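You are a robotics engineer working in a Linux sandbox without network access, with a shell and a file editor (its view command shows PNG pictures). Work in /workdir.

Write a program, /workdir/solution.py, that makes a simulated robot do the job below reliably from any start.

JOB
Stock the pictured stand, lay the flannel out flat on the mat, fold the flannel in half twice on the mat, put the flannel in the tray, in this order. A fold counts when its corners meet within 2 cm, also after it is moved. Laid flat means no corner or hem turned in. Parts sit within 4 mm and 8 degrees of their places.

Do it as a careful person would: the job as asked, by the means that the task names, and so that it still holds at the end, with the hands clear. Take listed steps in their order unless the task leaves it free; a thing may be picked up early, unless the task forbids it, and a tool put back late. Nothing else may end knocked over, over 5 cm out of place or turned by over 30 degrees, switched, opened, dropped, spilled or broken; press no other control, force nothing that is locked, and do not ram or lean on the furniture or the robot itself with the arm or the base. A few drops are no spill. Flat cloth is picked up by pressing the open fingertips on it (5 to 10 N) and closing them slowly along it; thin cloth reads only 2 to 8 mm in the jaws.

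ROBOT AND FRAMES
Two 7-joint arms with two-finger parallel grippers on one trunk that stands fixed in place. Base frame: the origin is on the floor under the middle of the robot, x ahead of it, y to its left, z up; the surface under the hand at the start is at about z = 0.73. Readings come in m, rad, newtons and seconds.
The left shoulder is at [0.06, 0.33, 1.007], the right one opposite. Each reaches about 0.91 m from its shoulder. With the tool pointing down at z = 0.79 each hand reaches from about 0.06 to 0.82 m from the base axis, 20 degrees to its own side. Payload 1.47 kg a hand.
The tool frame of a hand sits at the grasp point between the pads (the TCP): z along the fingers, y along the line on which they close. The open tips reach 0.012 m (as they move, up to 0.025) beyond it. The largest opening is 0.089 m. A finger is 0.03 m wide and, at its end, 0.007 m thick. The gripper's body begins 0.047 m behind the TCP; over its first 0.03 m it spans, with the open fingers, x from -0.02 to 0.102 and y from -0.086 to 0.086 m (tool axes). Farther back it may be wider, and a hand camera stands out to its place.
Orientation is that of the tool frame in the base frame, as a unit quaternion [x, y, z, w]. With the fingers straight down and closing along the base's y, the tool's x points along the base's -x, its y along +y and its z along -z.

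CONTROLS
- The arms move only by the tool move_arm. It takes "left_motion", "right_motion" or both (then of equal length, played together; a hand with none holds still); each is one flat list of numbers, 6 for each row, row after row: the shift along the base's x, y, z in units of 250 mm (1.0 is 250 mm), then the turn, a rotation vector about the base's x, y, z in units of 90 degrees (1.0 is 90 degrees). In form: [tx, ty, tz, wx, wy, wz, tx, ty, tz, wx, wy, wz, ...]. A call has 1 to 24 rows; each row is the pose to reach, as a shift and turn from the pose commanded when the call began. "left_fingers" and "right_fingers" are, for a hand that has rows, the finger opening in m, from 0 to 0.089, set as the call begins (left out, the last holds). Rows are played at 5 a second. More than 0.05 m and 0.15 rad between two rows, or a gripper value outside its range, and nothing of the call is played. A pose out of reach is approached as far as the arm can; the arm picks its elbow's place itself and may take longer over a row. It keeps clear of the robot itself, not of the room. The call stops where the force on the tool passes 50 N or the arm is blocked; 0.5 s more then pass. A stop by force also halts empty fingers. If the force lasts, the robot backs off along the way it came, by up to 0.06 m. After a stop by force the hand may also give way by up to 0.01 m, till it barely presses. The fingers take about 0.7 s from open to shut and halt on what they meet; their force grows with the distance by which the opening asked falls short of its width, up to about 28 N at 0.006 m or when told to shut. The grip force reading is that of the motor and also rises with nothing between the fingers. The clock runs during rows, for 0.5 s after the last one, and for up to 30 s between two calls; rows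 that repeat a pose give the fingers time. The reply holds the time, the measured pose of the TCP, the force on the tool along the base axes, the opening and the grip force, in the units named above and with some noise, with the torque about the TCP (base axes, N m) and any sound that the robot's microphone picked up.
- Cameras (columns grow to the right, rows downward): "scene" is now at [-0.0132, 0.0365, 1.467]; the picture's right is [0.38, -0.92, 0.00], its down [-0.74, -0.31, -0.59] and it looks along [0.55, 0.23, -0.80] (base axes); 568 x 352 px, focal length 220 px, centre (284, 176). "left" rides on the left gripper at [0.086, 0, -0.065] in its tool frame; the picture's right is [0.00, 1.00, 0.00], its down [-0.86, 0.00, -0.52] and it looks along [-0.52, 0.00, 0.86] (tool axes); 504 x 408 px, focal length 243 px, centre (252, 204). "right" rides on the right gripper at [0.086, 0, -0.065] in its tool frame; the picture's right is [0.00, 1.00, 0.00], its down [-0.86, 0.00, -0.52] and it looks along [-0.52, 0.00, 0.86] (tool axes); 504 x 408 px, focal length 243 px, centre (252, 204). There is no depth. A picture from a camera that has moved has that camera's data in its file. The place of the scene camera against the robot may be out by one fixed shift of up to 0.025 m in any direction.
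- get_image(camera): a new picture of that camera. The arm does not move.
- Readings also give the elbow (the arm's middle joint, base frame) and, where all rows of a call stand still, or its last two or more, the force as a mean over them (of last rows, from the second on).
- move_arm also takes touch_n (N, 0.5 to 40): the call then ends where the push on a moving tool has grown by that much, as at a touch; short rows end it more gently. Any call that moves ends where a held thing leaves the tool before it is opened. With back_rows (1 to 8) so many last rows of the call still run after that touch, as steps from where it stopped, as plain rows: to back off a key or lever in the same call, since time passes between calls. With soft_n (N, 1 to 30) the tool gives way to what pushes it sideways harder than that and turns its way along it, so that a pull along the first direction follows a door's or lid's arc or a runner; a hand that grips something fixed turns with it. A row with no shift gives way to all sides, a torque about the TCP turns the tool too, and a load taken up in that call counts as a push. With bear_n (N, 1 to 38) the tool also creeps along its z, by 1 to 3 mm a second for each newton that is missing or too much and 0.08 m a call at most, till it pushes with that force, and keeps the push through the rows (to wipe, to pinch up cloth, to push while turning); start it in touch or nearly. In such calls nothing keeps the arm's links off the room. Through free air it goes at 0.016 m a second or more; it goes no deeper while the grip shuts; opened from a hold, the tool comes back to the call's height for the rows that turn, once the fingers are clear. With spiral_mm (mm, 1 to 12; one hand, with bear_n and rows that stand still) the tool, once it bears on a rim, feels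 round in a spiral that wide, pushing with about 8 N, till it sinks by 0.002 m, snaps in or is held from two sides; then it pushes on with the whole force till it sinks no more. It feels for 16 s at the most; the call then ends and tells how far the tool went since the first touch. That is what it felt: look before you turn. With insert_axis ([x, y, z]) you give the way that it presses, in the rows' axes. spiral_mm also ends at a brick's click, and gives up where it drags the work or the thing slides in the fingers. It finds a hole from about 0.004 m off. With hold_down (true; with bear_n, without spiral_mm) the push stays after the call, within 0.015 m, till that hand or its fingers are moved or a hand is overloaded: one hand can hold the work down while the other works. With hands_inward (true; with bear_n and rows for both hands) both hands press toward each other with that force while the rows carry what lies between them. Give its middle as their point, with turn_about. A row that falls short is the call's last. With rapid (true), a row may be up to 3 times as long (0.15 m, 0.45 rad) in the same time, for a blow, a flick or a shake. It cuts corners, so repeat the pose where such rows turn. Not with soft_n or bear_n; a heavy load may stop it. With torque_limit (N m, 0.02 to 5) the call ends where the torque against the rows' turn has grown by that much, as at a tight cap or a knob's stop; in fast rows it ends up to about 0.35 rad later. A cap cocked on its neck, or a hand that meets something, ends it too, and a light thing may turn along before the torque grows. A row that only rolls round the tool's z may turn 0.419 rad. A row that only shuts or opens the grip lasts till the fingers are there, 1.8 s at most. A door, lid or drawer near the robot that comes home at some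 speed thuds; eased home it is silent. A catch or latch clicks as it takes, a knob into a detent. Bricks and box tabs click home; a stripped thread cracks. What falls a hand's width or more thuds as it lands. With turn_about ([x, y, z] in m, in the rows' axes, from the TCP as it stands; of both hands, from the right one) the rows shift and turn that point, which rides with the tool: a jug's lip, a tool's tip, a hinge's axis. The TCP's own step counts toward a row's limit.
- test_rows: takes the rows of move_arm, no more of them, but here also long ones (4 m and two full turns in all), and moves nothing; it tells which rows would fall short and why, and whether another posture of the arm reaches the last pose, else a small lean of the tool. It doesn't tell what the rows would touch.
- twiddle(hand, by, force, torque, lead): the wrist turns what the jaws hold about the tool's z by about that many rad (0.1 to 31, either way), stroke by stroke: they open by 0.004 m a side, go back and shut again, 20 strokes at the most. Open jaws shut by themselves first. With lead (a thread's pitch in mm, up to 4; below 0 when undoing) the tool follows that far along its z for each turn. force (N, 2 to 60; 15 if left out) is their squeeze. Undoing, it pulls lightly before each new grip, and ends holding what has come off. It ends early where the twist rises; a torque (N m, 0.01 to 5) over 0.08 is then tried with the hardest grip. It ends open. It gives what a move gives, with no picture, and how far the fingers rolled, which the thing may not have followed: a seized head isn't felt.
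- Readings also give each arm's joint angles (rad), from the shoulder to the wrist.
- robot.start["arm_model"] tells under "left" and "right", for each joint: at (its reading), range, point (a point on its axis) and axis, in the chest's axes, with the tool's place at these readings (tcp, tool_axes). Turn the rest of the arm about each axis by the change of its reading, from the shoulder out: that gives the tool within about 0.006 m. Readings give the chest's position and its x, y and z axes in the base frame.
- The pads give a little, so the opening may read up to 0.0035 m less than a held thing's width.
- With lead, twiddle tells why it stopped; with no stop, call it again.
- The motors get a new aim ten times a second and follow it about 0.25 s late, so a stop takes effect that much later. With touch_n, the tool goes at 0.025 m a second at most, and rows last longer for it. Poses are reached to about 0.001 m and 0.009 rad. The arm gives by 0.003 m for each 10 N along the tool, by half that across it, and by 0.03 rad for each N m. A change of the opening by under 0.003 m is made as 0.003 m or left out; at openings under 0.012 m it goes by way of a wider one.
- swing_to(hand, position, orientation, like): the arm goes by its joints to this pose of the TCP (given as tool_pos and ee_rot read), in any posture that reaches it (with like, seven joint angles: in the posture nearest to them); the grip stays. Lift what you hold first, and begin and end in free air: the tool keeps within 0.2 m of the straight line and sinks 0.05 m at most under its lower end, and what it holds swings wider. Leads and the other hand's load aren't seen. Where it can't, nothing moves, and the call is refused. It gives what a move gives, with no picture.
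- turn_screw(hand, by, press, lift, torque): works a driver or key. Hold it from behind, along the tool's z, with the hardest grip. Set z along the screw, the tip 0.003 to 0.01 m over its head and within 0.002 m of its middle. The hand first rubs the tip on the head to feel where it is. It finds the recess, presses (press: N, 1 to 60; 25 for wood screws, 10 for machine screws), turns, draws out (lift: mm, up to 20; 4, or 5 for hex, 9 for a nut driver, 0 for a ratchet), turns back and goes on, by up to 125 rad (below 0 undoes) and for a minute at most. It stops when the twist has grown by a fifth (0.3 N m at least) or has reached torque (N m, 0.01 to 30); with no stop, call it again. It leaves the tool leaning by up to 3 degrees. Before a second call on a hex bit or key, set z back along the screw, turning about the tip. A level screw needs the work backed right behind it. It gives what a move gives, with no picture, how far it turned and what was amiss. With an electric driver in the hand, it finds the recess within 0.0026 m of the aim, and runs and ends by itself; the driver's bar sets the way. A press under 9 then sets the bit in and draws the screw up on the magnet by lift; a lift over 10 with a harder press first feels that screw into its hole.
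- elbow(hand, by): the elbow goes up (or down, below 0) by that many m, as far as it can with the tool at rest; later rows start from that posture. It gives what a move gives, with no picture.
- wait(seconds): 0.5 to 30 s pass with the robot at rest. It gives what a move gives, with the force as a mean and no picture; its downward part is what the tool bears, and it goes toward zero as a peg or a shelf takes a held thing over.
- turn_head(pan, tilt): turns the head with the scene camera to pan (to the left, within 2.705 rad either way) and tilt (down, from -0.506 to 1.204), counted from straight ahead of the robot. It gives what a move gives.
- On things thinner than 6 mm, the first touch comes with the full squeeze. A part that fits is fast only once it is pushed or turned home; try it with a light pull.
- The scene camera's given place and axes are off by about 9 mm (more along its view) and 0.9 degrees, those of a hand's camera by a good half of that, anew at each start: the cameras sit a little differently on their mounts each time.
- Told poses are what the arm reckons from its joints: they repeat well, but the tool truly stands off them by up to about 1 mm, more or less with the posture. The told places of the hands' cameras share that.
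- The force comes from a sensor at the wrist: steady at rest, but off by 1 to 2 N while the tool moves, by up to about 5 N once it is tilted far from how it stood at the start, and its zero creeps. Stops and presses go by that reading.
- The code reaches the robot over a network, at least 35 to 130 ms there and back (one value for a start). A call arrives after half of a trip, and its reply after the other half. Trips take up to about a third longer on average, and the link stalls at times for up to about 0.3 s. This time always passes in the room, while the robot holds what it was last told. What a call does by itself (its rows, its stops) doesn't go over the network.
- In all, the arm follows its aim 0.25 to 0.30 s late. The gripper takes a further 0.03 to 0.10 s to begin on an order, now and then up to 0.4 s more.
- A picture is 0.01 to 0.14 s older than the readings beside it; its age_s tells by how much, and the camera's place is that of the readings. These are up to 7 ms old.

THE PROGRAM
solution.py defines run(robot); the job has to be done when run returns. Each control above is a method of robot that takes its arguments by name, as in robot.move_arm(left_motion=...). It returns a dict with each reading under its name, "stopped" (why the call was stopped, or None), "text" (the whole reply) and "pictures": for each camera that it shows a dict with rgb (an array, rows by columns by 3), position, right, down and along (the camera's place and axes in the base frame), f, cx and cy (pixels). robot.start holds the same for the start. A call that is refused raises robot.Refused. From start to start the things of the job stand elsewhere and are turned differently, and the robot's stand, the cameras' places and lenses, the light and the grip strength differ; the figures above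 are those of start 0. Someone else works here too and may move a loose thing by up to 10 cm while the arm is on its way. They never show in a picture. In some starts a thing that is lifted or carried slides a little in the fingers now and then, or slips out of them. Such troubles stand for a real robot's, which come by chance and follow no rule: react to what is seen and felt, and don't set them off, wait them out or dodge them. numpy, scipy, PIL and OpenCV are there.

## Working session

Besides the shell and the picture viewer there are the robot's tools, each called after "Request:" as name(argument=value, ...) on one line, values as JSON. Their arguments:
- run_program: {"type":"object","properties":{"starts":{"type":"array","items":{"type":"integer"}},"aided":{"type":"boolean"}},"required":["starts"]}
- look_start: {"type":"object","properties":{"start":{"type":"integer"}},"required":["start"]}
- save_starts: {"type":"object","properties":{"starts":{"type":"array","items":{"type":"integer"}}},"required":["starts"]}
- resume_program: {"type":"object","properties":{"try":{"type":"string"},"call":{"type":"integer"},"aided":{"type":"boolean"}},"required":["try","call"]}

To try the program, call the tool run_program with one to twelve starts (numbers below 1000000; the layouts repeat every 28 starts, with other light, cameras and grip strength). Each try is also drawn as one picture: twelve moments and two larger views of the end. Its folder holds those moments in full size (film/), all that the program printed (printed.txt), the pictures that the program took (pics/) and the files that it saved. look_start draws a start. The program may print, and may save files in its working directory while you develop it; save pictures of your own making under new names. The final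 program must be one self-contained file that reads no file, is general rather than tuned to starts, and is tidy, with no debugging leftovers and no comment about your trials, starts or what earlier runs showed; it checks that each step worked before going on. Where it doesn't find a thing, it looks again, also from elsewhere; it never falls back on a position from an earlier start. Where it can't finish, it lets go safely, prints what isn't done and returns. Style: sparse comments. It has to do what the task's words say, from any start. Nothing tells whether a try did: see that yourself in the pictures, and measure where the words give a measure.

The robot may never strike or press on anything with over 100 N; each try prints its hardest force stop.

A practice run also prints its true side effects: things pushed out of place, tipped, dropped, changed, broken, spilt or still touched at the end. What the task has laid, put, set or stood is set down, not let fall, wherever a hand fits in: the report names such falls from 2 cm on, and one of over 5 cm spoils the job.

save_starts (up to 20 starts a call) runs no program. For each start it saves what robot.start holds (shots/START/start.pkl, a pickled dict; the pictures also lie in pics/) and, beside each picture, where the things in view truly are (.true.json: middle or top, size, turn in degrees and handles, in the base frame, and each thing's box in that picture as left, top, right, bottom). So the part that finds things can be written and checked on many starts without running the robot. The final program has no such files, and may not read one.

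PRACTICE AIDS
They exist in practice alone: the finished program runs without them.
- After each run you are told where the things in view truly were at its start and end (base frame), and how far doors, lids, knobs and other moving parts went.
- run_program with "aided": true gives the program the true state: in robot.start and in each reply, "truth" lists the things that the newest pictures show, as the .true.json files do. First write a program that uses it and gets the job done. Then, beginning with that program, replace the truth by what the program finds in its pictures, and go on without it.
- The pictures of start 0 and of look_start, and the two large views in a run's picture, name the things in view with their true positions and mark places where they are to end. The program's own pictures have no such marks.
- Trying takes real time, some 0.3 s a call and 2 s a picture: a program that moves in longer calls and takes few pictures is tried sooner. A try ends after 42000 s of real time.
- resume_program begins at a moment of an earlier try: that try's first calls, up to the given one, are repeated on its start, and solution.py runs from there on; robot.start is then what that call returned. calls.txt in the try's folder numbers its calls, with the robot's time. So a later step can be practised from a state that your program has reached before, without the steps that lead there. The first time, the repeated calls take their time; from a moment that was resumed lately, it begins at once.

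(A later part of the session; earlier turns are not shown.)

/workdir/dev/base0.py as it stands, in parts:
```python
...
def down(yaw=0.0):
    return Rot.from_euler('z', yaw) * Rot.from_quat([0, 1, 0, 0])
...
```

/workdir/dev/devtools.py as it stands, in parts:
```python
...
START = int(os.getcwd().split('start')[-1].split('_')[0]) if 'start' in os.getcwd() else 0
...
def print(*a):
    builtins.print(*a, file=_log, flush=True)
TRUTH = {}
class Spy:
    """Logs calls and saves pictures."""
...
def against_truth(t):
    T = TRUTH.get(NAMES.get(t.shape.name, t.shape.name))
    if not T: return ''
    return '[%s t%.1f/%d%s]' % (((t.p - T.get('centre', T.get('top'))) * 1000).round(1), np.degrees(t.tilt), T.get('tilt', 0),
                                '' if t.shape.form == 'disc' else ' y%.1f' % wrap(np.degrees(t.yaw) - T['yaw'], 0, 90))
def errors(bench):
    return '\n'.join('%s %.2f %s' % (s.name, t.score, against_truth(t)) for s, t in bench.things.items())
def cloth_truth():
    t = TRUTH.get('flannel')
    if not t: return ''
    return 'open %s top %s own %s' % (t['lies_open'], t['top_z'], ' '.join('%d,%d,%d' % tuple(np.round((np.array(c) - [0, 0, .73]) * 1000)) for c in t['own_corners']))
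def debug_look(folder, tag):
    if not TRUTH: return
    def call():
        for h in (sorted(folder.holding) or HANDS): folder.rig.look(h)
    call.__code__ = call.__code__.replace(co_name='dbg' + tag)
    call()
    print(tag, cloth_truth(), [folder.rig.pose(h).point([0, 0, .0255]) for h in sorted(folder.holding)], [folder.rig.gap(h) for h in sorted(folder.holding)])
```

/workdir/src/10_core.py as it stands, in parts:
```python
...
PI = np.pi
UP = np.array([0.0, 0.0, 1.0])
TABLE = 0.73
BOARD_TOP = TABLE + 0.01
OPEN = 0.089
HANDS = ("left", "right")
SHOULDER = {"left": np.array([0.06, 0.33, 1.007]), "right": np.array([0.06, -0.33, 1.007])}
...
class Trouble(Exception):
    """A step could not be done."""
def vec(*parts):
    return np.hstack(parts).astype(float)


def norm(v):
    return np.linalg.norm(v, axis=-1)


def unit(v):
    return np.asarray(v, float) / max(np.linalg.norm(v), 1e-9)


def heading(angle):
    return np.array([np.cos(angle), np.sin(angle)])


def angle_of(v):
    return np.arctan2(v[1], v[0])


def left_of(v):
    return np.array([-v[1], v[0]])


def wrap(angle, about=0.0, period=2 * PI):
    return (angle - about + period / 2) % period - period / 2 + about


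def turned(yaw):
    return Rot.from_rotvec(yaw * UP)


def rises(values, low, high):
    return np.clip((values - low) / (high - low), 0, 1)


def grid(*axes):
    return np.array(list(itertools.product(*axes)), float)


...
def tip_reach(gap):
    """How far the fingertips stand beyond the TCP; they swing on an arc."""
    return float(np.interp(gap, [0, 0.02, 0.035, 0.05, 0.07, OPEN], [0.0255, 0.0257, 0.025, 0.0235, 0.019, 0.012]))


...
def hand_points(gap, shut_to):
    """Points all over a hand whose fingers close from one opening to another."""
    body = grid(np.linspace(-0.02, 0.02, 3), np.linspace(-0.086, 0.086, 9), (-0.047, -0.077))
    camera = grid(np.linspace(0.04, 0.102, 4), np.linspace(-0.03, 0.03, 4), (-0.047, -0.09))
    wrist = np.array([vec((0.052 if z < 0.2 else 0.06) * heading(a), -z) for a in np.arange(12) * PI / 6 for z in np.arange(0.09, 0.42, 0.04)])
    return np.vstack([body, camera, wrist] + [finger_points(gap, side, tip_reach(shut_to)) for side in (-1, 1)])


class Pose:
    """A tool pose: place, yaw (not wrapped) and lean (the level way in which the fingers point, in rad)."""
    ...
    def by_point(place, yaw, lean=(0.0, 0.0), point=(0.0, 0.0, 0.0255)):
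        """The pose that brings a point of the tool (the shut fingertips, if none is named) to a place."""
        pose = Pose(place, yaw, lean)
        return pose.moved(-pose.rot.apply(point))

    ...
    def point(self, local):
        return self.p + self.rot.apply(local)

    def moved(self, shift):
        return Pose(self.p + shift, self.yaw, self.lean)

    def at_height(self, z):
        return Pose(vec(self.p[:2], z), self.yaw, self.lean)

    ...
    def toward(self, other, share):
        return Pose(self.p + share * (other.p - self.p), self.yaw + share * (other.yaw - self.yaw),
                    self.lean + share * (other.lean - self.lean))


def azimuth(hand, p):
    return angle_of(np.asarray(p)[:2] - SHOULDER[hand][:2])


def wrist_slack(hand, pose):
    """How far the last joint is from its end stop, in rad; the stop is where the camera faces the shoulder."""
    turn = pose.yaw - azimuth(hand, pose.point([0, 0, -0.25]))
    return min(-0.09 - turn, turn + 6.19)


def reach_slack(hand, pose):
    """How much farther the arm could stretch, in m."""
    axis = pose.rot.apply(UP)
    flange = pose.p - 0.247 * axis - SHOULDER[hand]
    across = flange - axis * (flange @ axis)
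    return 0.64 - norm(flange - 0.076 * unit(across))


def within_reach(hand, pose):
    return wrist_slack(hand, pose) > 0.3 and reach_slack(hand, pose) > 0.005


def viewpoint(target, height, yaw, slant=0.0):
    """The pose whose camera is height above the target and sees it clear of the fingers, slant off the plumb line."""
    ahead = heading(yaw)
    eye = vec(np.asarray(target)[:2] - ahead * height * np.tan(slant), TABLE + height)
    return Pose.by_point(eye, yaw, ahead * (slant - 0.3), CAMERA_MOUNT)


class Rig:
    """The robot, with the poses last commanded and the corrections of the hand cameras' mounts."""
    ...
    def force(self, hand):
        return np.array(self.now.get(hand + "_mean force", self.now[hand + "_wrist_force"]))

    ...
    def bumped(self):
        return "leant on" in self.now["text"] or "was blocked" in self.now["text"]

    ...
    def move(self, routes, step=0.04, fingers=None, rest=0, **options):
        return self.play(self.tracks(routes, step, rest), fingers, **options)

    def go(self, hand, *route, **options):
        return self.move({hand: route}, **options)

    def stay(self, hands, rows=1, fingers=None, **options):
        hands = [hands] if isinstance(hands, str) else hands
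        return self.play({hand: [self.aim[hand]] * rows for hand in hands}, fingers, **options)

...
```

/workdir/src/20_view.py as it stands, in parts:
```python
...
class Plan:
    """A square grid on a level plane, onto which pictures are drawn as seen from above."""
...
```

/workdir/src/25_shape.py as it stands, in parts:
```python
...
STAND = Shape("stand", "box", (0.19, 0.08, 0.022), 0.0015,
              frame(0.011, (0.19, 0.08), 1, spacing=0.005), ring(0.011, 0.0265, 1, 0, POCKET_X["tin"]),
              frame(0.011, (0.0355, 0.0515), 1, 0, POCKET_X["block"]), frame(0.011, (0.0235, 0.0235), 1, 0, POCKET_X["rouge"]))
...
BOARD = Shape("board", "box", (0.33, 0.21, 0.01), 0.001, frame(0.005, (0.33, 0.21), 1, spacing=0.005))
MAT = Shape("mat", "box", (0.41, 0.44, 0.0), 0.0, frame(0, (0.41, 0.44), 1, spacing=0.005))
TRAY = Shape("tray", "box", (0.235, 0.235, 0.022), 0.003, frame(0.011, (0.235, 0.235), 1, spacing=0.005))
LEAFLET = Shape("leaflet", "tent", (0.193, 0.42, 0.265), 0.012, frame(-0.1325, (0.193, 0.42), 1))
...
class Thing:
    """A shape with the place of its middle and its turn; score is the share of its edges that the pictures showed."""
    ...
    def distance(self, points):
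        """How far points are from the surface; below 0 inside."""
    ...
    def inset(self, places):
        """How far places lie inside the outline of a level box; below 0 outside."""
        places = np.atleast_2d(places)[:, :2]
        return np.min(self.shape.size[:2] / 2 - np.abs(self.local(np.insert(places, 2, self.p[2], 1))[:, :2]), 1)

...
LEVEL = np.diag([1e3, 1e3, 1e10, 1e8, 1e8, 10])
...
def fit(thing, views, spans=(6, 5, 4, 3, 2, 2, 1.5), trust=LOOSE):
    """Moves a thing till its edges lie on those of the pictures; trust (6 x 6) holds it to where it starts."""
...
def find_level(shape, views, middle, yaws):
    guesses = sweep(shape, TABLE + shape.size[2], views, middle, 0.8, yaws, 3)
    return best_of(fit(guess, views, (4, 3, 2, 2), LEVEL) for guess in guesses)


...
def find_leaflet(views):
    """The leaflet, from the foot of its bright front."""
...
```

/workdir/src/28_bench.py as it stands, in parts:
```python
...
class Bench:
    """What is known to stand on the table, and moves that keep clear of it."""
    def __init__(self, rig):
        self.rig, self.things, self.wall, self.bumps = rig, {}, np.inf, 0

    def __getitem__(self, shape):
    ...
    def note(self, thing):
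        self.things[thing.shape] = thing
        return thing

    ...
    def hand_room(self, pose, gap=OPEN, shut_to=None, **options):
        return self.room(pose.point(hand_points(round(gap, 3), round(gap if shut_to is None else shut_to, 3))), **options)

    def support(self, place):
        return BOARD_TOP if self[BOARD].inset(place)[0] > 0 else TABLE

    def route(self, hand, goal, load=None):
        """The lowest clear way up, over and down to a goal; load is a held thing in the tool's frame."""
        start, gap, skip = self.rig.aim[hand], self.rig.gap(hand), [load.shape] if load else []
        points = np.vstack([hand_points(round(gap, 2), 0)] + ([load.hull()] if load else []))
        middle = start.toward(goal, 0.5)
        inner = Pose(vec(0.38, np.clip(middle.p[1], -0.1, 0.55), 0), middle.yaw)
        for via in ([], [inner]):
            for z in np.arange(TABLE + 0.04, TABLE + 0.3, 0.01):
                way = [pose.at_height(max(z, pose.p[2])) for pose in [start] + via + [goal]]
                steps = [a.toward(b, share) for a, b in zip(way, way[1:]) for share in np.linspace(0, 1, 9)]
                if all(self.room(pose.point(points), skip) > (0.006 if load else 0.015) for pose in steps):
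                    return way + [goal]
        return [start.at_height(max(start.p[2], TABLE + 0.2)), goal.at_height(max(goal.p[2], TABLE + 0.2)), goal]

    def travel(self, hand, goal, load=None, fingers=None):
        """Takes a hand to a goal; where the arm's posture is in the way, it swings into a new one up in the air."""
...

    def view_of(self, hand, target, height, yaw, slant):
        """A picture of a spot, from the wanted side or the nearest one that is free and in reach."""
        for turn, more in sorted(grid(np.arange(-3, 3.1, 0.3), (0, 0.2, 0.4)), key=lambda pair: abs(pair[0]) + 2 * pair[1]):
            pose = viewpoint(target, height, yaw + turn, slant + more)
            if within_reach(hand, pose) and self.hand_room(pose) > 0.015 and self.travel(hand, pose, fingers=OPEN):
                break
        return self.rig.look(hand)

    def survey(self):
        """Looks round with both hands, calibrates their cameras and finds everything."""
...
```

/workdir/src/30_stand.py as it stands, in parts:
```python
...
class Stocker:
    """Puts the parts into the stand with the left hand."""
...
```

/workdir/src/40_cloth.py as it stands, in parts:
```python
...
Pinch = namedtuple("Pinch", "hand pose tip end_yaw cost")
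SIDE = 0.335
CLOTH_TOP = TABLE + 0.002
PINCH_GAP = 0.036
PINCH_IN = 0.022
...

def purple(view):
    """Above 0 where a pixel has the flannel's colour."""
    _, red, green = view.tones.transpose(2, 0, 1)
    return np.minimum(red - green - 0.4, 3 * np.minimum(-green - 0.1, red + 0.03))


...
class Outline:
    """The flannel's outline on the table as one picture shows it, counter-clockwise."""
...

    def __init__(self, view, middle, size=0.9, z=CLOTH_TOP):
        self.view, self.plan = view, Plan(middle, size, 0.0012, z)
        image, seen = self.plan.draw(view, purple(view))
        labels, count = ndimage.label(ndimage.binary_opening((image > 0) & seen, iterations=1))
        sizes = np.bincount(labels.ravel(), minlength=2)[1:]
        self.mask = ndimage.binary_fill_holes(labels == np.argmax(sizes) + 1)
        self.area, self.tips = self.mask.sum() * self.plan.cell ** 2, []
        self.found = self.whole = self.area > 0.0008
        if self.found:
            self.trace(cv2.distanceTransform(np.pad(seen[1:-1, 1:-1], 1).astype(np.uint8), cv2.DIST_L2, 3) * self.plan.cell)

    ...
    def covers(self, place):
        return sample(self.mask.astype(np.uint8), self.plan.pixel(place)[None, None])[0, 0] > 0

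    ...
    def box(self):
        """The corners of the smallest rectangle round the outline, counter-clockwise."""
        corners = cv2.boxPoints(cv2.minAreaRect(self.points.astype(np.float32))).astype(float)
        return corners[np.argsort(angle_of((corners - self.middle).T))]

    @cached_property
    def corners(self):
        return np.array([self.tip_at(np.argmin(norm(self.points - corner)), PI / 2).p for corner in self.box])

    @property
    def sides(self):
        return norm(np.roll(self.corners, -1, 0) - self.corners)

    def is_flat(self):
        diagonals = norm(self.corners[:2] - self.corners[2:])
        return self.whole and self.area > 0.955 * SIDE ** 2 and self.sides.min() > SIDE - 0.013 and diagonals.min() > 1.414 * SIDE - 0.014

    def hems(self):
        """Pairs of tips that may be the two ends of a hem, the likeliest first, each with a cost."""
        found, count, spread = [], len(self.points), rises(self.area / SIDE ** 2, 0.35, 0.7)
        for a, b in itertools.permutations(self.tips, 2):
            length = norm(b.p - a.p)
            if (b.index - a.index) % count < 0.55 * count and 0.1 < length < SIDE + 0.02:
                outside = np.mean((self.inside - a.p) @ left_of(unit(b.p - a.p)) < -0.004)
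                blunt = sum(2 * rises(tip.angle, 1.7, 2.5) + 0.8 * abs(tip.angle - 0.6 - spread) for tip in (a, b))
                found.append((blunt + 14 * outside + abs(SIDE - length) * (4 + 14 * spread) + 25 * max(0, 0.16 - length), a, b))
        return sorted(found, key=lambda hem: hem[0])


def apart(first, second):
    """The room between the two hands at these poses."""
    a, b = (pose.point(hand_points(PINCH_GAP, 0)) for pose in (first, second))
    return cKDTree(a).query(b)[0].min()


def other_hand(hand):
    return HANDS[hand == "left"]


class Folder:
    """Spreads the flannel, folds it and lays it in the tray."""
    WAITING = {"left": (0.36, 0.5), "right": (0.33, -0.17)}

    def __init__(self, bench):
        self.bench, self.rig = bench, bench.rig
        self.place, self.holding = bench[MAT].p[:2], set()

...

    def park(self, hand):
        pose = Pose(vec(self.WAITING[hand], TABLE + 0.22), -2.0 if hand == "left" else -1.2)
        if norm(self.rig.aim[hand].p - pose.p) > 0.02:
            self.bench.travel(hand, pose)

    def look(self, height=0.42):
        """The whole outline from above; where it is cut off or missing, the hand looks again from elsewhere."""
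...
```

```bash
cd /workdir; cp -r src dev/src_v1; python3 - <<'E'
s=open('src/40_cloth.py').read()
a=s.index('def purple'); b=s.index('def apart')
vision=s[a:b]
vision=vision.replace('''    @property
    def sides(self):
        return norm(np.roll(self.corners, -1, 0) - self.corners)

    def is_flat(self):
        diagonals = norm(self.corners[:2] - self.corners[2:])
        return self.whole and self.area > 0.955 * SIDE ** 2 and self.sides.min() > SIDE - 0.013 and diagonals.min() > 1.414 * SIDE - 0.014
''','''    @property
    def size(self):
        """The width and the length of that rectangle, as the robot faces it."""
        return norm(self.box[1:3] - self.box[:2])

    def unevenness(self):
        """By how much the outline falls short of the flat flannel's, in m."""
        sides, diagonals = norm(np.roll(self.corners, -1, 0) - self.corners), norm(self.corners[:2] - self.corners[2:])
        return max(SIDE - sides.min(), 1.414 * SIDE - diagonals.mean(), SIDE - self.area / SIDE)

    def is_rectangle(self, width, length):
        return np.abs(self.size - [width, length]).max() < 0.024 and self.area > 0.86 * self.size.prod()

    def tip_near(self, place, into, within):
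        """The nearest tip from which the cloth lies the way into; None if there is none."""
        tips = [tip for tip in self.tips if norm(tip.p - place) < within and tip.angle < 2.2 and unit(tip.ways[1] + tip.ways[-1]) @ unit(into) > 0.6]
        return min(tips, key=lambda tip: norm(tip.p - place)).p if tips else None
''').replace('''        """The corners of the smallest rectangle round the outline, counter-clockwise."""
        corners = cv2.boxPoints(cv2.minAreaRect(self.points.astype(np.float32))).astype(float)
        return corners[np.argsort(angle_of((corners - self.middle).T))]
''','''        """The corners of the smallest rectangle round the outline: near left, near right, far right, far left."""
        corners = cv2.boxPoints(cv2.minAreaRect(self.points.astype(np.float32))).astype(float)
        corners = corners[np.argsort(angle_of((corners - self.middle).T))]
        return np.roll(corners, -np.argmax([unit(corners[k] - corners[(k + 1) % 4]) @ heading(1.4) for k in range(4)]), 0)
''').replace('size=0.9, z=CLOTH_TOP','size, height').replace('Plan(middle, size, 0.0012, z)','Plan(middle, size, 0.0012, TABLE + height)')
head='''
# ---------------------------------------------------------------- seeing the flannel

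Tip = namedtuple("Tip", "p index angle ways")


'''
open('src/40_outline.py','w').write(head+vision.rstrip()+'\n\n')
import os; os.remove('src/40_cloth.py')

s=open('src/10_core.py').read()
s=s.replace('OPEN = 0.089\n','SIDE = 0.335\nOPEN = 0.089\n')
s=s.replace('''def viewpoint(''','''def other_hand(hand):
    return HANDS[hand == "left"]


def apart(first, second):
    """The room between the two hands at these poses."""
    a, b = (pose.point(hand_points(0.05, 0)) for pose in (first, second))
    return cKDTree(a).query(b)[0].min()


def viewpoint(''')
open('src/10_core.py','w').write(s)

s=open('src/28_bench.py').read()
s=s.replace('''        return BOARD_TOP if self[BOARD].inset(place)[0] > 0 else TABLE
''','''        return BOARD_TOP if self[BOARD].inset(place)[0] > 0 else TRAY_FLOOR if self[TRAY].inset(place)[0] > 0 else TABLE
''')
s=s.replace('''        middle = start.toward(goal, 0.5)
        inner = Pose(vec(0.38, np.clip(middle.p[1], -0.1, 0.55), 0), middle.yaw)
        for via in ([], [inner]):
            for z in np.arange(TABLE + 0.04, TABLE + 0.3, 0.01):
                way = [pose.at_height(max(z, pose.p[2])) for pose in [start] + via + [goal]]
                steps = [a.toward(b, share) for a, b in zip(way, way[1:]) for share in np.linspace(0, 1, 9)]
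                if all(self.room(pose.point(points), skip) > (0.006 if load else 0.015) for pose in steps):
                    return way + [goal]
''','''        middle, other = start.toward(goal, 0.5), self.rig.aim[other_hand(hand)]
        inner = Pose(vec(0.38, np.clip(middle.p[1], -0.1, 0.55), 0), middle.yaw)
        aside = [Pose(pose.p + 0.14 * unit((pose.p - other.p) * [1, 1, 0]), pose.yaw) for pose in (start, goal)]
        berth = min(0.04, apart(start, other), apart(goal, other)) - 0.008
        for via in ([], [inner], aside):
            for z in np.arange(max(TABLE + 0.04, self.lowest), TABLE + 0.3, 0.01):
                way = [pose.at_height(max(z, pose.p[2])) for pose in [start] + via + [goal]]
                steps = [a.toward(b, share) for a, b in zip(way, way[1:]) for share in np.linspace(0, 1, 9)]
                if all(self.room(pose.point(points), skip) > (0.006 if load else 0.015) for pose in steps):
                    if all(apart(pose, other) > berth for pose in steps):
                        return way + [goal]
                    break
''')
s=s.replace('''        self.rig, self.things, self.wall, self.bumps = rig, {}, np.inf, 0
''','''        self.rig, self.things, self.bumps = rig, {}, 0
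        self.wall, self.lowest = np.inf, TABLE
''')
s=s.replace('''    def view_of(''','''    def park(self, hand):
        pose = Pose((0.36, 0.52, TABLE + 0.22), -1.8) if hand == "left" else Pose((0.33, -0.17, TABLE + 0.22), -1.6)
        if norm(self.rig.aim[hand].p - pose.p) > 0.02:
            self.travel(hand, pose)

    def view_of(''')
open('src/28_bench.py','w').write(s)
s=open('src/10_core.py').read()
s=s.replace('BOARD_TOP = TABLE + 0.01\n','BOARD_TOP = TABLE + 0.01\nTRAY_FLOOR = TABLE + 0.004\n')
open('src/10_core.py','w').write(s)
E
cat > src/45_room.py <<'E'

# ---------------------------------------------------------------- making room on the mat

def footprint(thing):
    return thing.point(grid(np.linspace(-1, 1, 9), np.linspace(-1, 1, 9), [0]) * thing.shape.size / 2)


def shifted(thing, shift, turn):
    return Thing(thing.shape, thing.p + vec(shift, 0), turned(turn) * thing.rot)


def tray_heading(tray):
    """The one of the tray's two ways along which the wrists can lay the flannel in."""
    return wrap(tray.yaw, -0.25, PI / 2)


class Clearer:
    """Slides the tray and the leaflet off the mat, by less than would put them out of place."""
    MOST_SHIFT = 0.038

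    def __init__(self, bench):
        self.bench, self.rig = bench, bench.rig

    def find_tray(self):
        bench, place = self.bench, self.bench[TRAY].p
        for attempt in range(4):
            views = [bench.view_of("right", place, 0.33 + 0.03 * attempt, yaw - attempt, 0.15) for yaw in (-1.6, -0.5)[:1 + (attempt > 0)]]
            tray = find_level(TRAY, views, place, np.arange(0, PI / 2, 0.04))
            print("tray", tray.score, against_truth(tray))
            if tray.score > 0.4 and norm(tray.p - place) < 0.04:
                return bench.note(tray)
            place = tray.p if tray.score > 0.3 else place
        return bench[TRAY]

    def tray_goal(self, tray):
        """Where the tray is least in the way and well turned; None if it is good enough where it is."""
        def cost(place):
            hull = footprint(place)
            crowding = max(0, self.bench[MAT].inset(hull).max()) + max(0, 0.01 - self.bench[LEAFLET].distance(hull).min())
            return crowding + 0.2 * max(0, abs(tray_heading(place) + 0.25) - 0.4)

        goals = [(shifted(tray, (0, -shift), turn), 0.1 * shift + 0.01 * abs(turn))
                 for shift, turn in grid(np.linspace(0, self.MOST_SHIFT, 5), np.linspace(-0.4, 0.4, 17))]
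        goal = min(goals, key=lambda option: cost(option[0]) + option[1])[0]
        return goal if cost(goal) < cost(tray) - 0.012 else None

    def slide_tray(self, tray, goal):
        """Takes the tray by its rim and slides it."""
        rig, bench, options = self.rig, self.bench, []
        for side, flip in grid(np.arange(4) * PI / 2, (-PI / 2, PI / 2)):
            rim = vec(heading(side) * (TRAY.size[0] / 2 - 0.003), -0.001)
            yaw = wrap(tray.yaw + side + flip, azimuth("right", tray.point(rim)) - PI)
            poses = [Pose.by_point(place.point(rim), yaw + wrap(place.yaw - tray.yaw)) for place in (tray, goal)]
            if all(within_reach("right", pose) and bench.hand_room(pose, 0.04, 0, skip=[TRAY]) > 0 for pose in poses):
                options.append((heading(tray.yaw + side) @ [0.3, 1] + 0.1 * abs(yaw - rig.aim["right"].yaw), poses))
        if not options:
            return
        start, end = min(options, key=lambda option: option[0])[1]
        if not bench.travel("right", start.moved(0.04 * UP), fingers=0.035):
            return
        seen = fit(tray, [rig.look("right")], (6, 4, 3, 2), LEVEL)
        print("tray again", seen.score, seen.p - tray.p, "goal", goal.p - tray.p, goal.yaw - tray.yaw)
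        if seen.score > 0.3 and norm(seen.p - tray.p) < 0.008 and rig.go("right", start, step=0.005, rest=1, touch_n=6):
            rig.stay("right", 2, fingers=0.014)
            rig.stay("right", 2, fingers=0)
            print("tray grip", rig.gap("right"), rig.force("right"))
            if rig.gap("right") > 0.001:
                rig.go("right", end, step=0.004, rest=2, touch_n=15)
            print("tray slid", rig.gap("right"), rig.force("right"), rig.pose("right").p - end.p)
            rig.stay("right", 3, fingers=0.03)
        rig.go("right", rig.pose("right").moved(0.05 * UP), step=0.02, rest=1)

    def pusher(self, hand, start, end):
        """Poses before and after a push on the leaflet's front in which only the fingertips touch it."""
        bench, way = self.bench, unit((end - start)[:2])
        body = hand_points(0.0, 0.0)[hand_points(0.0, 0.0)[:, 2] < -0.03]
        for lean, turn in sorted(grid((0.2, 0.35, 0.5), np.arange(-1.6, 1.7, 0.4)), key=lambda pair: pair[0] + 0.2 * abs(pair[1])):
            yaw = wrap(angle_of(way) + turn, azimuth(hand, start) - PI)
            tips = vec(way, 0) * (0.015 * abs(np.cos(turn)) + 0.007 * abs(np.sin(turn)))
            before, touching, after = (Pose.by_point(place - tips, yaw, lean * way) for place in (start - vec(0.02 * way, 0), start, end))
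            if within_reach(hand, before) and within_reach(hand, after) and bench.room(touching.point(body)) > 0:
                return before, after
        return None

    def push_leaflet(self):
        """Pushes the leaflet back and square with the fingertips of both hands, low on its front."""
        rig, bench = self.rig, self.bench
        if bench[MAT].inset(footprint(bench[LEAFLET])).max() < -0.005:
            return
        bench.park("right")
        front = bench[LEAFLET].point([-0.12, 0, 0])
        views = [bench.view_of("left", front[:2] + [0, y], 0.34, -PI / 2, 0.1) for y in (-0.08, 0.08)]
        leaflet = bench.note(find_leaflet(views))
        turn = np.clip(-leaflet.yaw, -0.3, 0.3)
        goal = shifted(leaflet, 0.034 * heading(leaflet.yaw + turn / 2), turn)
        print("leaflet", leaflet.score, against_truth(leaflet), leaflet.p, leaflet.yaw)
        pushes = {hand: self.pusher(hand, *(place.point([-0.0855, side, -0.1025]) for place in (leaflet, goal)))
                  for hand, side in zip(HANDS, (0.13, -0.13))}
        print("pushes", [push and (push[0].p, push[0].yaw, push[0].lean) for push in pushes.values()])
        if all(pushes.values()) and all(bench.travel(hand, pushes[hand][0], fingers=0) for hand in HANDS):
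            pushed = rig.move({hand: [pushes[hand][1]] for hand in HANDS}, step=0.005, rest=1, touch_n=6)
            print("pushed", pushed, rig.force("left"), rig.force("right"))
            rig.move({hand: [rig.aim[hand].moved([-0.03, 0, 0.08])] for hand in HANDS}, step=0.02)
            bench.note(goal if pushed else leaflet)
            rig.look("left")
            print("leaflet now", against_truth(bench[LEAFLET]))

    def run(self):
        self.bench.park("left")
        for _ in range(2):
            tray = self.find_tray()
            goal = self.tray_goal(tray)
            if goal is None:
                break
            self.slide_tray(tray, goal)
            after = self.find_tray()
            if norm(after.p - tray.p) > 0.004 or abs(wrap(after.yaw - tray.yaw, 0, PI / 2)) > 0.05:
                break
        self.push_leaflet()

E
cat > src/50_cloth.py <<'E'

# ---------------------------------------------------------------- handling the flannel

# For one, two and four layers: how far in from the edge the inner finger lands, the opening,
# the tilt that sets both fingertips down, and how high the cloth lies.
Bite = namedtuple("Bite", "depth gap tilt top")
SINGLE, DOUBLE, PACKET = Bite(0.034, 0.044, 0.02, 0.002), Bite(0.04, 0.05, 0.05, 0.006), Bite(0.036, 0.048, 0.08, 0.009)
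Stop = namedtuple("Stop", "place height yaw")
OVERLAP = 0.012
PRESS = 6
LEANS = sorted(grid(np.linspace(-0.7, 0.7, 15), np.linspace(-0.4, 0.4, 9)), key=lambda lean: lean ** 2 @ [1, 3])


class Pinch(namedtuple("Pinch", "hand corner offset yaw inward drift bite cost")):
    """A pinch beside a corner. The hand drifts inward as it closes, so that the outer finger sweeps the hem up."""

    @staticmethod
    def across(hand, corner, along, inward, bite, flip, overlap=OVERLAP):
        offset = inward * (bite.depth - bite.gap / 2) + along * overlap
        yaw = wrap(angle_of(along) + flip, azimuth(hand, corner + offset) - PI)
        return Pinch(hand, corner, offset, yaw, inward, inward * (bite.gap / 2 - 0.006), bite, 0.3 * (flip != 0) + 25 * (overlap - OVERLAP))

    @property
    def held(self):
        return self.corner + self.offset + self.drift

    def pose(self, z, tilt=None):
        return Pose.by_point(vec(self.corner + self.offset, z), self.yaw, self.inward * (self.bite.tilt if tilt is None else tilt))


class Hands:
    """Pinches, carries and lets go of cloth."""

    def __init__(self, bench):
        self.bench, self.rig = bench, bench.rig
        self.holding, self.missed, self.skip = {}, [], []

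    # ---- planning

    def lack(self, hand, pose, gap):
        """By how much reach and room fall short at a pose, in m."""
        elbow_room = norm((pose.point([0, 0, -0.25]) - SHOULDER[hand])[:2]) - 0.21
        slacks = [reach_slack(hand, pose) - 0.012, elbow_room, 0.05 * (wrist_slack(hand, pose) - 0.15),
                  self.bench.hand_room(pose, gap, 0, skip=self.skip, floor=TABLE - 0.005)]
        return -sum(min(0, slack) for slack in slacks)

    def strain(self, pinch):
        """How awkward a pinch is; one like a pinch that has missed counts as more so."""
        lack = self.lack(pinch.hand, pinch.pose(self.bench.support(pinch.held) + 0.005), pinch.bite.gap)
        misses = sum(norm(pinch.held - other.held) < 0.03 and abs(wrap(pinch.yaw - other.yaw, 0, PI)) < 0.3 for other in self.missed)
        return pinch.cost + 0.6 * misses + (np.inf if lack > 0.008 else 100 * lack)

    def posture(self, hand, stop, way):
        """The most upright pose for a stop, leaning along the way rather than aside, with its cost."""
        best = (np.inf, None)
        for ahead, aside in LEANS:
            cost = ahead ** 2 + 3 * aside ** 2
            if cost > best[0]:
                break
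            height = TABLE + stop.height + 0.017 * (abs(ahead) + abs(aside))
            pose = Pose.by_point(vec(stop.place, height), stop.yaw, ahead * way + aside * left_of(way))
            best = min(best, (cost + 200 * self.lack(hand, pose, 0.028), pose), key=lambda option: option[0])
        return best

    def routes(self, stops, way):
        """The hands' poses for their stops, and how awkward they are at the worst."""
        postures = {hand: [self.posture(hand, stop, way) for stop in stops[hand]] for hand in stops}
        routes = {hand: [pose for _, pose in postures[hand]] for hand in stops}
        crowding = max(max(0, 0.012 - apart(a, b)) for a, b in zip(*routes.values())) if len(routes) > 1 else 0
        return routes, sum(max(cost for cost, _ in postures[hand]) for hand in stops) + 1000 * crowding

    def best_pair(self, options, stops_of, way, limit=6.0):
        """The easiest pair of pinches, of each hand's options, with which the stops can be reached; with its cost."""
        rated = [[(self.strain(pinch), pinch) for pinch in options[hand]] for hand in HANDS]
        best = (limit, None)
        for (first, left), (second, right) in sorted(itertools.product(*rated), key=lambda pair: pair[0][0] + pair[1][0])[:12]:
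            if first + second >= best[0]:
                break
            pair = {"left": left, "right": right}
            best = min(best, (first + second + self.routes(stops_of(pair), way)[1], pair), key=lambda option: option[0])
        return best

    # ---- handling

    def holds(self):
        """Whether each hand that had cloth still has it."""
        kept = {hand: pinch for hand, pinch in self.holding.items() if self.rig.gap(hand) > 0.0007}
        whole, self.holding = len(kept) == len(self.holding), kept
        return whole

    def tips(self, hand):
        return self.rig.pose(hand).point([0, 0, tip_reach(0)])

    def press(self, pinch, floor, bare):
        """Presses the fingertips down. If the outer one is over bare ground, the hand tilts till that one touches too."""
        rig, hand, gap, tilt = self.rig, pinch.hand, pinch.bite.gap, pinch.bite.tilt
        rig.go(hand, pinch.pose(floor + pinch.bite.top + 0.004), step=0.012, rest=2)
        for _ in range(4):
            rig.stay(hand, 5, bear_n=PRESS)
            hover = rig.pose(hand).point(grid([0], (-gap / 2 - 0.003, gap / 2 + 0.003), [tip_reach(gap)]))[:, 2].min() - floor
            print("  press", hand, round(hover * 1000, 1), round(tilt, 2), rig.force(hand)[2], bare)
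            if rig.force(hand)[2] > 2.5:
                if hover < 0.0008 or not bare or tilt > 0.3:
                    return
                tilt += min(0.15, (hover + 0.0005) / (gap + 0.006))
                rig.go(hand, pinch.pose(self.tips(hand)[2], tilt), rest=1)

    def take(self, pinch):
        """Goes over a corner, looks at it once more and pinches it. Returns whether the hand holds it."""
        rig, hand, gap, floor = self.rig, pinch.hand, pinch.bite.gap, self.bench.support(pinch.held)
        if not self.bench.travel(hand, pinch.pose(floor + 0.06), fingers=gap):
            self.missed.append(pinch)
            return False
        near = Outline(rig.look(hand), pinch.corner, 0.2, floor - TABLE + pinch.bite.top)
        corner = near.tip_near(pinch.corner, pinch.held - pinch.corner, 0.03)
        print("near", hand, None if corner is None else (corner - pinch.corner) * 1000, corner_truth(pinch.corner if corner is None else corner))
        if corner is not None and self.strain(pinch._replace(corner=corner)) < np.inf:
            pinch = pinch._replace(corner=corner)
        elif corner is not None or not near.covers(pinch.corner + pinch.offset):
            return False
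        self.press(pinch, floor, pinch.drift.any() and not near.covers(pinch.corner + pinch.offset - pinch.inward * gap / 2))
        for opening in np.linspace(gap, 0.012, 5)[1:]:
            rig.go(hand, rig.aim[hand].moved(vec(pinch.drift / 4, 0)), fingers=opening, bear_n=PRESS)
        rig.stay(hand, 2, fingers=0)
        rig.go(hand, Pose.by_point(self.tips(hand) + 0.01 * UP, pinch.yaw), step=0.005, rest=1)
        self.holding[hand] = pinch
        print("pinch", hand, rig.gap(hand))
        self.holds()
        if hand not in self.holding:
            self.missed.append(pinch)
            rig.go(hand, pinch.pose(floor + 0.06), fingers=gap, step=0.02)
        return hand in self.holding

    def take_both(self, pair):
        self.bench.park("left")
        return all(self.take(pair[hand]) or self.take(pair[hand]) for hand in ("right", "left")) and len(self.holding) == 2

    def carry(self, stops, way, step, rest=0, **options):
        """Takes the held cloth through stops. Returns whether all went well."""
        done = self.rig.move(self.routes(stops, way)[0], step=step, rest=rest, **options)
        if not done and self.rig.bumped():
            self.bench.bumps += 1
        return self.holds() and (done or "touch_n" in options)

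    def release(self, way, height, sweep, gap=0.028):
        """Opens the hands and draws them out over the hem, so that the rear fingers stroke it flat."""
        rig, hands = self.rig, sorted(self.holding)
        ends = {hand: self.tips(hand)[:2] for hand in hands}
        yaws = {hand: rig.aim[hand].yaw for hand in hands}
        rig.stay(hands, 3, fingers=gap)
        self.holding = {}
        for stops, step in ((((0.005, 0.002), (sweep, 0)), 0.006), (((sweep, 0.05),), 0.02)):
            self.carry({hand: [Stop(ends[hand] + way * ahead, height + up, yaws[hand]) for ahead, up in stops] for hand in hands}, way, step, rest=1)

    def put_back(self):
        """Takes whatever cloth the hands still hold back to where they pinched it, and lets go."""
        self.holds()
        for hand in set(HANDS) - set(self.holding):
            if self.holding and self.tips(hand)[2] < TABLE + 0.4:
                self.rig.go(hand, self.rig.aim[hand].moved(0.03 * UP), fingers=0.03)
                self.bench.park(hand)
        if self.holding:
            pinches = dict(self.holding)
            way = -unit(sum(pinch.inward for pinch in pinches.values()))
            stops = {hand: [Stop(pinch.held - 0.03 * way * (norm(self.tips(hand)[:2] - pinch.held) > 0.03), min(0.07, self.tips(hand)[2] - TABLE), pinch.yaw),
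                            Stop(pinch.held, self.bench.support(pinch.held) - TABLE + pinch.bite.top + 0.008, pinch.yaw)] for hand, pinch in pinches.items()}
            self.carry(stops, way, 0.025, rest=1)
            self.holding = pinches
            self.release(way, max(self.tips(hand)[2] for hand in pinches) - TABLE - 0.002, 0.04)


def abreast(middle, facing, span):
    """The places of the two hands side by side."""
    return {hand: middle + side * span / 2 * left_of(heading(facing)) for hand, side in zip(HANDS, (1, -1))}


class Folder(Hands):
    """Spreads the flannel, folds it twice and lays it in the tray."""
    HANG = 0.335

    def __init__(self, bench):
        super().__init__(bench)
        self.place, self.tried = bench[MAT].p[:2], []

    def look(self, bite=SINGLE):
        """The whole outline from above; where it is cut off or missing, the hand looks again from elsewhere."""
        bench, place = self.bench, self.place
        hand = "left" if place[1] > 0.03 else "right"
        bench.park(other_hand(hand))
        height = {SINGLE: 0.42, DOUBLE: 0.36, PACKET: 0.28}[bite]
        for attempt, shift in enumerate([(0, 0), (0, 0), (0.05, -0.15), (-0.1, 0.15), (0.1, 0.1), (-0.1, -0.1)]):
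            outline = Outline(bench.view_of(hand, place, height + 0.02 * attempt, -PI / 2, 0.12), place, 0.9, bite.top)
            if outline.whole and (norm(outline.middle - place) < 0.07 or attempt > 1):
                self.place = outline.middle
                print("outline %.3f uneven %.1f" % (outline.area / SIDE ** 2, 1000 * outline.unevenness()), outline.size, cloth_truth())
                return outline
            place, height = outline.middle if outline.found else bench[MAT].p[:2] + shift, 0.42
        raise Trouble("the flannel was not found")

    # ---- laying it out flat

    def spot(self):
        """The middle and the yaw of the most open square of the mat."""
        bench, options = self.bench, []
        rim = np.array([vec(place, 0.008) for place in grid(*[np.linspace(-SIDE / 2, SIDE / 2, 13)] * 2) if np.abs(place).max() > 0.49 * SIDE])
        for x, y, yaw in grid(np.arange(-0.04, 0.011, 0.005), np.arange(-0.055, 0.056, 0.005), (-0.1, -0.05, 0, 0.05, 0.1)):
            points = turned(yaw).apply(rim) + bench[MAT].p + [x, y, 0]
            rooms = [bench[MAT].inset(points).min() + 0.006] + [bench[shape].distance(points).min() - need for shape, need in
                                                                 ((TRAY, 0.005), (BOARD, -0.003), (STAND, 0), (LEAFLET, 0.04))]
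            strain = max(0, norm(points[:, :2] - SHOULDER["right"][:2]).min() - 0.42) + max(0, points[:, 0].max() - 0.57)
            options.append((sum(np.exp(-np.array(rooms) / 0.012)) + 2 * strain + 0.5 * abs(yaw), bench[MAT].p[:2] + [x, y], yaw))
        return min(options, key=lambda option: option[0])[1:]

    @staticmethod
    def pinches(hand, tip, side):
        """Ways of pinching a tip: a flat one across the hem that leaves it on that side, a rolled one across its point."""
        rolled = 1 - rises(tip.angle, 0.9, 1.3)
        for twist, flip in grid((0, 0.4, -0.4, 0.8, 1.2), (0, PI)):
            slant = rolled * tip.angle / 2 + twist
            along = heading(angle_of(tip.ways[side]) + side * slant)
            flat = Pinch.across(hand, tip.p, along, side * left_of(along), SINGLE, flip)
            share = max(rolled, rises(twist, 0.2, 0.8))
            offset = (1 - share) * flat.offset + share * 0.022 * unit(tip.ways[1] + tip.ways[-1])
            yield flat._replace(offset=offset, drift=flat.drift * (share < 0.5), cost=0.1 * (flip != 0) + 1.2 * abs(twist))

    @staticmethod
    def laying_yaws(pair, facing):
        """The yaws in which the hands hold their corners square to the hem, once it lies across facing."""
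        turn = wrap(facing + PI / 2 - angle_of(pair["left"].corner - pair["right"].corner))
        return {hand: wrap(facing + PI / 2, pinch.yaw + turn, PI) for hand, pinch in pair.items()}

    def laying(self, pair, spot, span):
        """The stops that trail the hanging flannel onto the mat, from its far side toward the robot."""
        (middle, facing), far, near, length = spot, SIDE / 2, SINGLE.depth - SIDE / 2, SIDE - SINGLE.depth
        path = [(far - 0.07, self.HANG), (far + 0.05, self.HANG), (far + 0.045, length + 0.008), (far, length - 0.018), (far - 0.12, length - 0.135),
                (near + 0.08, 0.085), (near + 0.026, 0.04), (near + 0.004, 0.018), (near - 0.004, 0.008)]
        yaws = self.laying_yaws(pair, facing)
        return {hand: [Stop(abreast(middle + ahead * heading(facing), facing, span)[hand], up, yaws[hand]) for ahead, up in path] for hand in HANDS}

    def choose(self, outline, spot):
        """The best pinches at the two ends of a hem; a hem that has been tried already counts as worse."""
        def stops_of(pair):
            return {hand: stops[1::7] for hand, stops in self.laying(pair, spot, SIDE - 2 * OVERLAP).items()}

        hems = [(cost + 0.6 * sum(norm(a.p - c) + norm(b.p - d) < 0.09 for c, d in self.tried), a, b) for cost, a, b in outline.hems()]
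        hems.sort(key=lambda hem: hem[0])
        best = (hems[0][0] + 4 if hems else 0, None, None)
        for (cost, a, b), (first, second) in itertools.product(hems, (HANDS, HANDS[::-1])):
            turn = abs(wrap(spot[1] + PI / 2 - angle_of(a.p - b.p if first == "left" else b.p - a.p)))
            cost += 0.3 * turn
            if cost < best[0] and turn < 1.9:
                options = {first: list(self.pinches(first, a, 1)), second: list(self.pinches(second, b, -1))}
                strain, pair = self.best_pair(options, stops_of, heading(spot[1]), best[0] - cost)
                if pair:
                    best = (cost + strain, {hand: pair[hand] for hand in ((first, second) if a.angle < b.angle else (second, first))}, (a.p, b.p))
        print("choose %.2f" % best[0], best[1] and [(p.hand, p.corner, round(p.yaw, 2), p.drift.any(), corner_truth(p.corner)) for p in best[1].values()])
        self.tried += [best[2]] if best[1] else []
        return best[1]

    def take_hem(self, pair):
        """Pinches one tip, draws it aside if the other hand needs the room, and pinches the other."""
        first, second = pair.values()
        self.bench.park(second.hand)
        if not (self.take(first) or self.take(first)):
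            return False
        away = unit(first.corner - second.corner)
        for shift in np.arange(0, 0.13, 0.02):
            stop = Stop(self.holding[first.hand].held + away * shift, 0.012 + 0.02 * (shift > 0), first.yaw)
            pose = self.posture(first.hand, stop, away)[1]
            if min(apart(pose, second.pose(TABLE + up)) for up in (0, 0.06)) > 0.025:
                break
        if shift > 0 and not self.carry({first.hand: [stop]}, away, 0.02, rest=1):
            return False
        return (self.take(second) or self.take(second)) and len(self.holding) == 2

    def lifting(self, pair, spot, span):
        """The stops that lift the held hem from where the hands are and turn it across the spot."""
        tips = {hand: self.tips(hand)[:2] for hand in HANDS}
        across, middle = tips["left"] - tips["right"], (tips["left"] + tips["right"]) / 2
        top, stops = self.laying(pair, spot, span), {hand: [] for hand in HANDS}
        goal, turn = (top["left"][0].place + top["right"][0].place) / 2, wrap(spot[1] + PI / 2 - angle_of(across))
        for share, rise in ((0, 0.2), (0.15, 0.45), (0.4, 0.7), (0.7, 0.9), (1, 1)):
            places = abreast(middle + share * (goal - middle), spot[1] - (1 - share) * turn, span + (1 - rise) * (norm(across) - span))
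            for hand in HANDS:
                stops[hand].append(Stop(places[hand], self.HANG * rise, pair[hand].yaw + share * (top[hand][0].yaw - pair[hand].yaw)))
        return stops

    def lay(self, pair, spot):
        """Lifts the held hem, draws it taut and lays the flannel on the spot."""
        way, widest = heading(spot[1]), SIDE - 2 * OVERLAP + 0.008
        span = min(norm(self.tips("left") - self.tips("right")), widest - 0.015)
        while span < 0.25 and self.routes(self.lifting(pair, spot, span), way)[1] > 2:
            span += 0.02
        if not self.carry(self.lifting(pair, spot, span), way, 0.035, rest=2):
            return
        if not self.carry({hand: stops[:1] for hand, stops in self.laying(pair, spot, widest).items()}, way, 0.003, touch_n=4):
            return
        print("stretched", span, norm(self.tips("left") - self.tips("right")), self.rig.force("left"), self.rig.force("right"), self.rig.gap("left"), self.rig.gap("right"))
        laying = self.laying(pair, spot, norm(self.tips("left") - self.tips("right")) - 0.005)
        if not self.carry({hand: stops[:2] for hand, stops in laying.items()}, way, 0.025, rest=3):
            return
        debug_look(self, "hang")
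        if self.carry({hand: stops[2:] for hand, stops in laying.items()}, way, 0.022, rest=2):
            debug_look(self, "laid")
            self.release(-way, 0.006, SINGLE.depth + 0.016)

    def draw_in(self, outline, spot):
        """Drags the flannel by a tip toward the robot's side of the spot, where both hands reach it."""
        options = []
        for tip, hand, side in itertools.product(outline.tips, HANDS, (1, -1)):
            goal = max((spot[0] + [-0.13, y] for y in (-0.05, 0.05)), key=lambda place: norm(place - tip.p))
            way = unit(goal - tip.p)
            for pinch in self.pinches(hand, tip, side):
                stop = Stop(goal, 0.012, pinch.yaw)
                cost = tip.angle - way @ unit(tip.p - outline.middle) + self.strain(pinch) + 200 * self.lack(hand, Pose.by_point(vec(goal, TABLE + 0.012), pinch.yaw), 0.028)
                options.append((cost, pinch, stop, way))
        cost, pinch, stop, way = min(options, key=lambda option: option[0], default=(np.inf,) * 4)
        if cost > 20:
            raise Trouble("the flannel lies where no hand can pinch it")
        print("draw in", pinch.hand, pinch.corner, stop.place)
        self.bench.park(other_hand(pinch.hand))
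        stops = [Stop(pinch.held, 0.05, pinch.yaw), stop._replace(height=0.04), stop]
        if self.take(pinch) and self.carry({pinch.hand: stops}, way, 0.025, rest=1):
            self.release(way, 0.008, 0.03)

    def spread(self):
        """Lays the flannel out again and again till it lies flat on the mat. Returns its outline."""
        for attempt in range(PASSES):
            outline = self.look()
            if outline.unevenness() < 0.011 + 0.0007 * attempt and self.bench[MAT].inset(outline.corners).min() > -0.012:
                return outline
            spot = self.spot()
            print("spot", spot[0] - self.bench[MAT].p[:2], spot[1])
            pair = self.choose(outline, spot)
            if pair is None:
                self.draw_in(outline, spot)
            elif self.take_hem(pair):
                self.lay(pair, spot)
            self.put_back()
        raise Trouble("the flannel could not be laid flat")

    # ---- folding

    @staticmethod
    def folding(pair, targets, way, drag):
        """The stops of a fold: the hem is lifted, drags the cloth back by drag and is carried over to the targets."""
        stops = {}
        for hand, pinch in pair.items():
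            start, top, bite = pinch.held, 0.075 + 2.5 * pinch.bite.top, pinch.bite
            end = targets[hand] + (start - pinch.corner) - way * ((start - pinch.corner) @ way + bite.depth - 0.004)
            path = [(start + 0.005 * way, 0.025), (start - 0.15 * drag * way, 0.05), (start - 0.86 * drag * way, 0.06 if drag else 0.05),
                    (start + (0.07 - drag) * way, top), (end - 0.08 * way, top),
                    (end - 0.03 * way, 0.045), (end - 0.008 * way, 0.022), (end, bite.top + 0.007), (end + (bite.depth + 0.016) * way, bite.top + 0.006)]
            stops[hand] = [Stop(place, height, pinch.yaw) for place, height in (path if drag else path[:1] + path[3:])]
        return stops

    def fold(self, corners, targets, bite, drags):
        """Carries two corners over onto two others. Returns whether it got that far."""
        way = unit(sum(targets[hand] - corners[hand] for hand in HANDS))
        along = {hand: unit(corners[other_hand(hand)] - corners[hand]) for hand in HANDS}
        options = {hand: [Pinch.across(hand, corners[hand], along[hand], left_of(along[hand]) * np.sign(left_of(along[hand]) @ way), bite, flip, overlap)
                          for flip, overlap in grid((0, PI), (OVERLAP, 0.025, 0.04))] for hand in HANDS}
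        best = (np.inf, None, 0)
        for drag in drags:
            ends = {hand: targets[hand] - drag * way for hand in HANDS}
            cost, pair = self.best_pair(options, lambda pair: self.folding(pair, ends, way, drag), way, best[0] - 2 * drag)
            best = (cost + 2 * drag, pair, drag) if pair else best
        _, pair, drag = best
        print("fold plan", best[0], drag, pair and [(p.corner, round(p.yaw, 2), p.cost) for p in pair.values()])
        if pair is None or not self.take_both(pair):
            return False
        pair, ends = dict(self.holding), {hand: targets[hand] - drag * way for hand in HANDS}
        if not self.carry({hand: stops[:-4] for hand, stops in self.folding(pair, ends, way, drag).items()}, way, 0.025, rest=2):
            return False
        seen = {hand: Outline(self.rig.look(hand), ends[hand], 0.2, bite.top).tip_near(ends[hand], along[hand] - way, 0.05) for hand in HANDS}
        shifts = {hand: seen[hand] - ends[hand] for hand in HANDS if seen[hand] is not None} or {"left": np.zeros(2)}
        print("targets", shifts, [corner_truth(p) for p in seen.values() if p is not None])
        ends = {hand: ends[hand] + shifts.get(hand, np.mean(list(shifts.values()), 0)) for hand in HANDS}
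        excess = ((pair["right"].corner - pair["left"].corner) - (ends["right"] - ends["left"])) @ along["left"]
        ends = {hand: ends[hand] - along[hand] * excess / 2 for hand in HANDS}
        if not self.carry({hand: stops[-4:-1] for hand, stops in self.folding(pair, ends, way, drag).items()}, way, 0.015, rest=2):
            return False
        debug_look(self, "over")
        self.release(way, bite.top + 0.006, bite.depth + 0.016)
        self.place = (ends["left"] + ends["right"]) / 2 - way * SIDE / 4
        return True

    def drags(self, ends, way):
        """By how much the cloth may be dragged back before a fold, so that it ends on the free part of the mat."""
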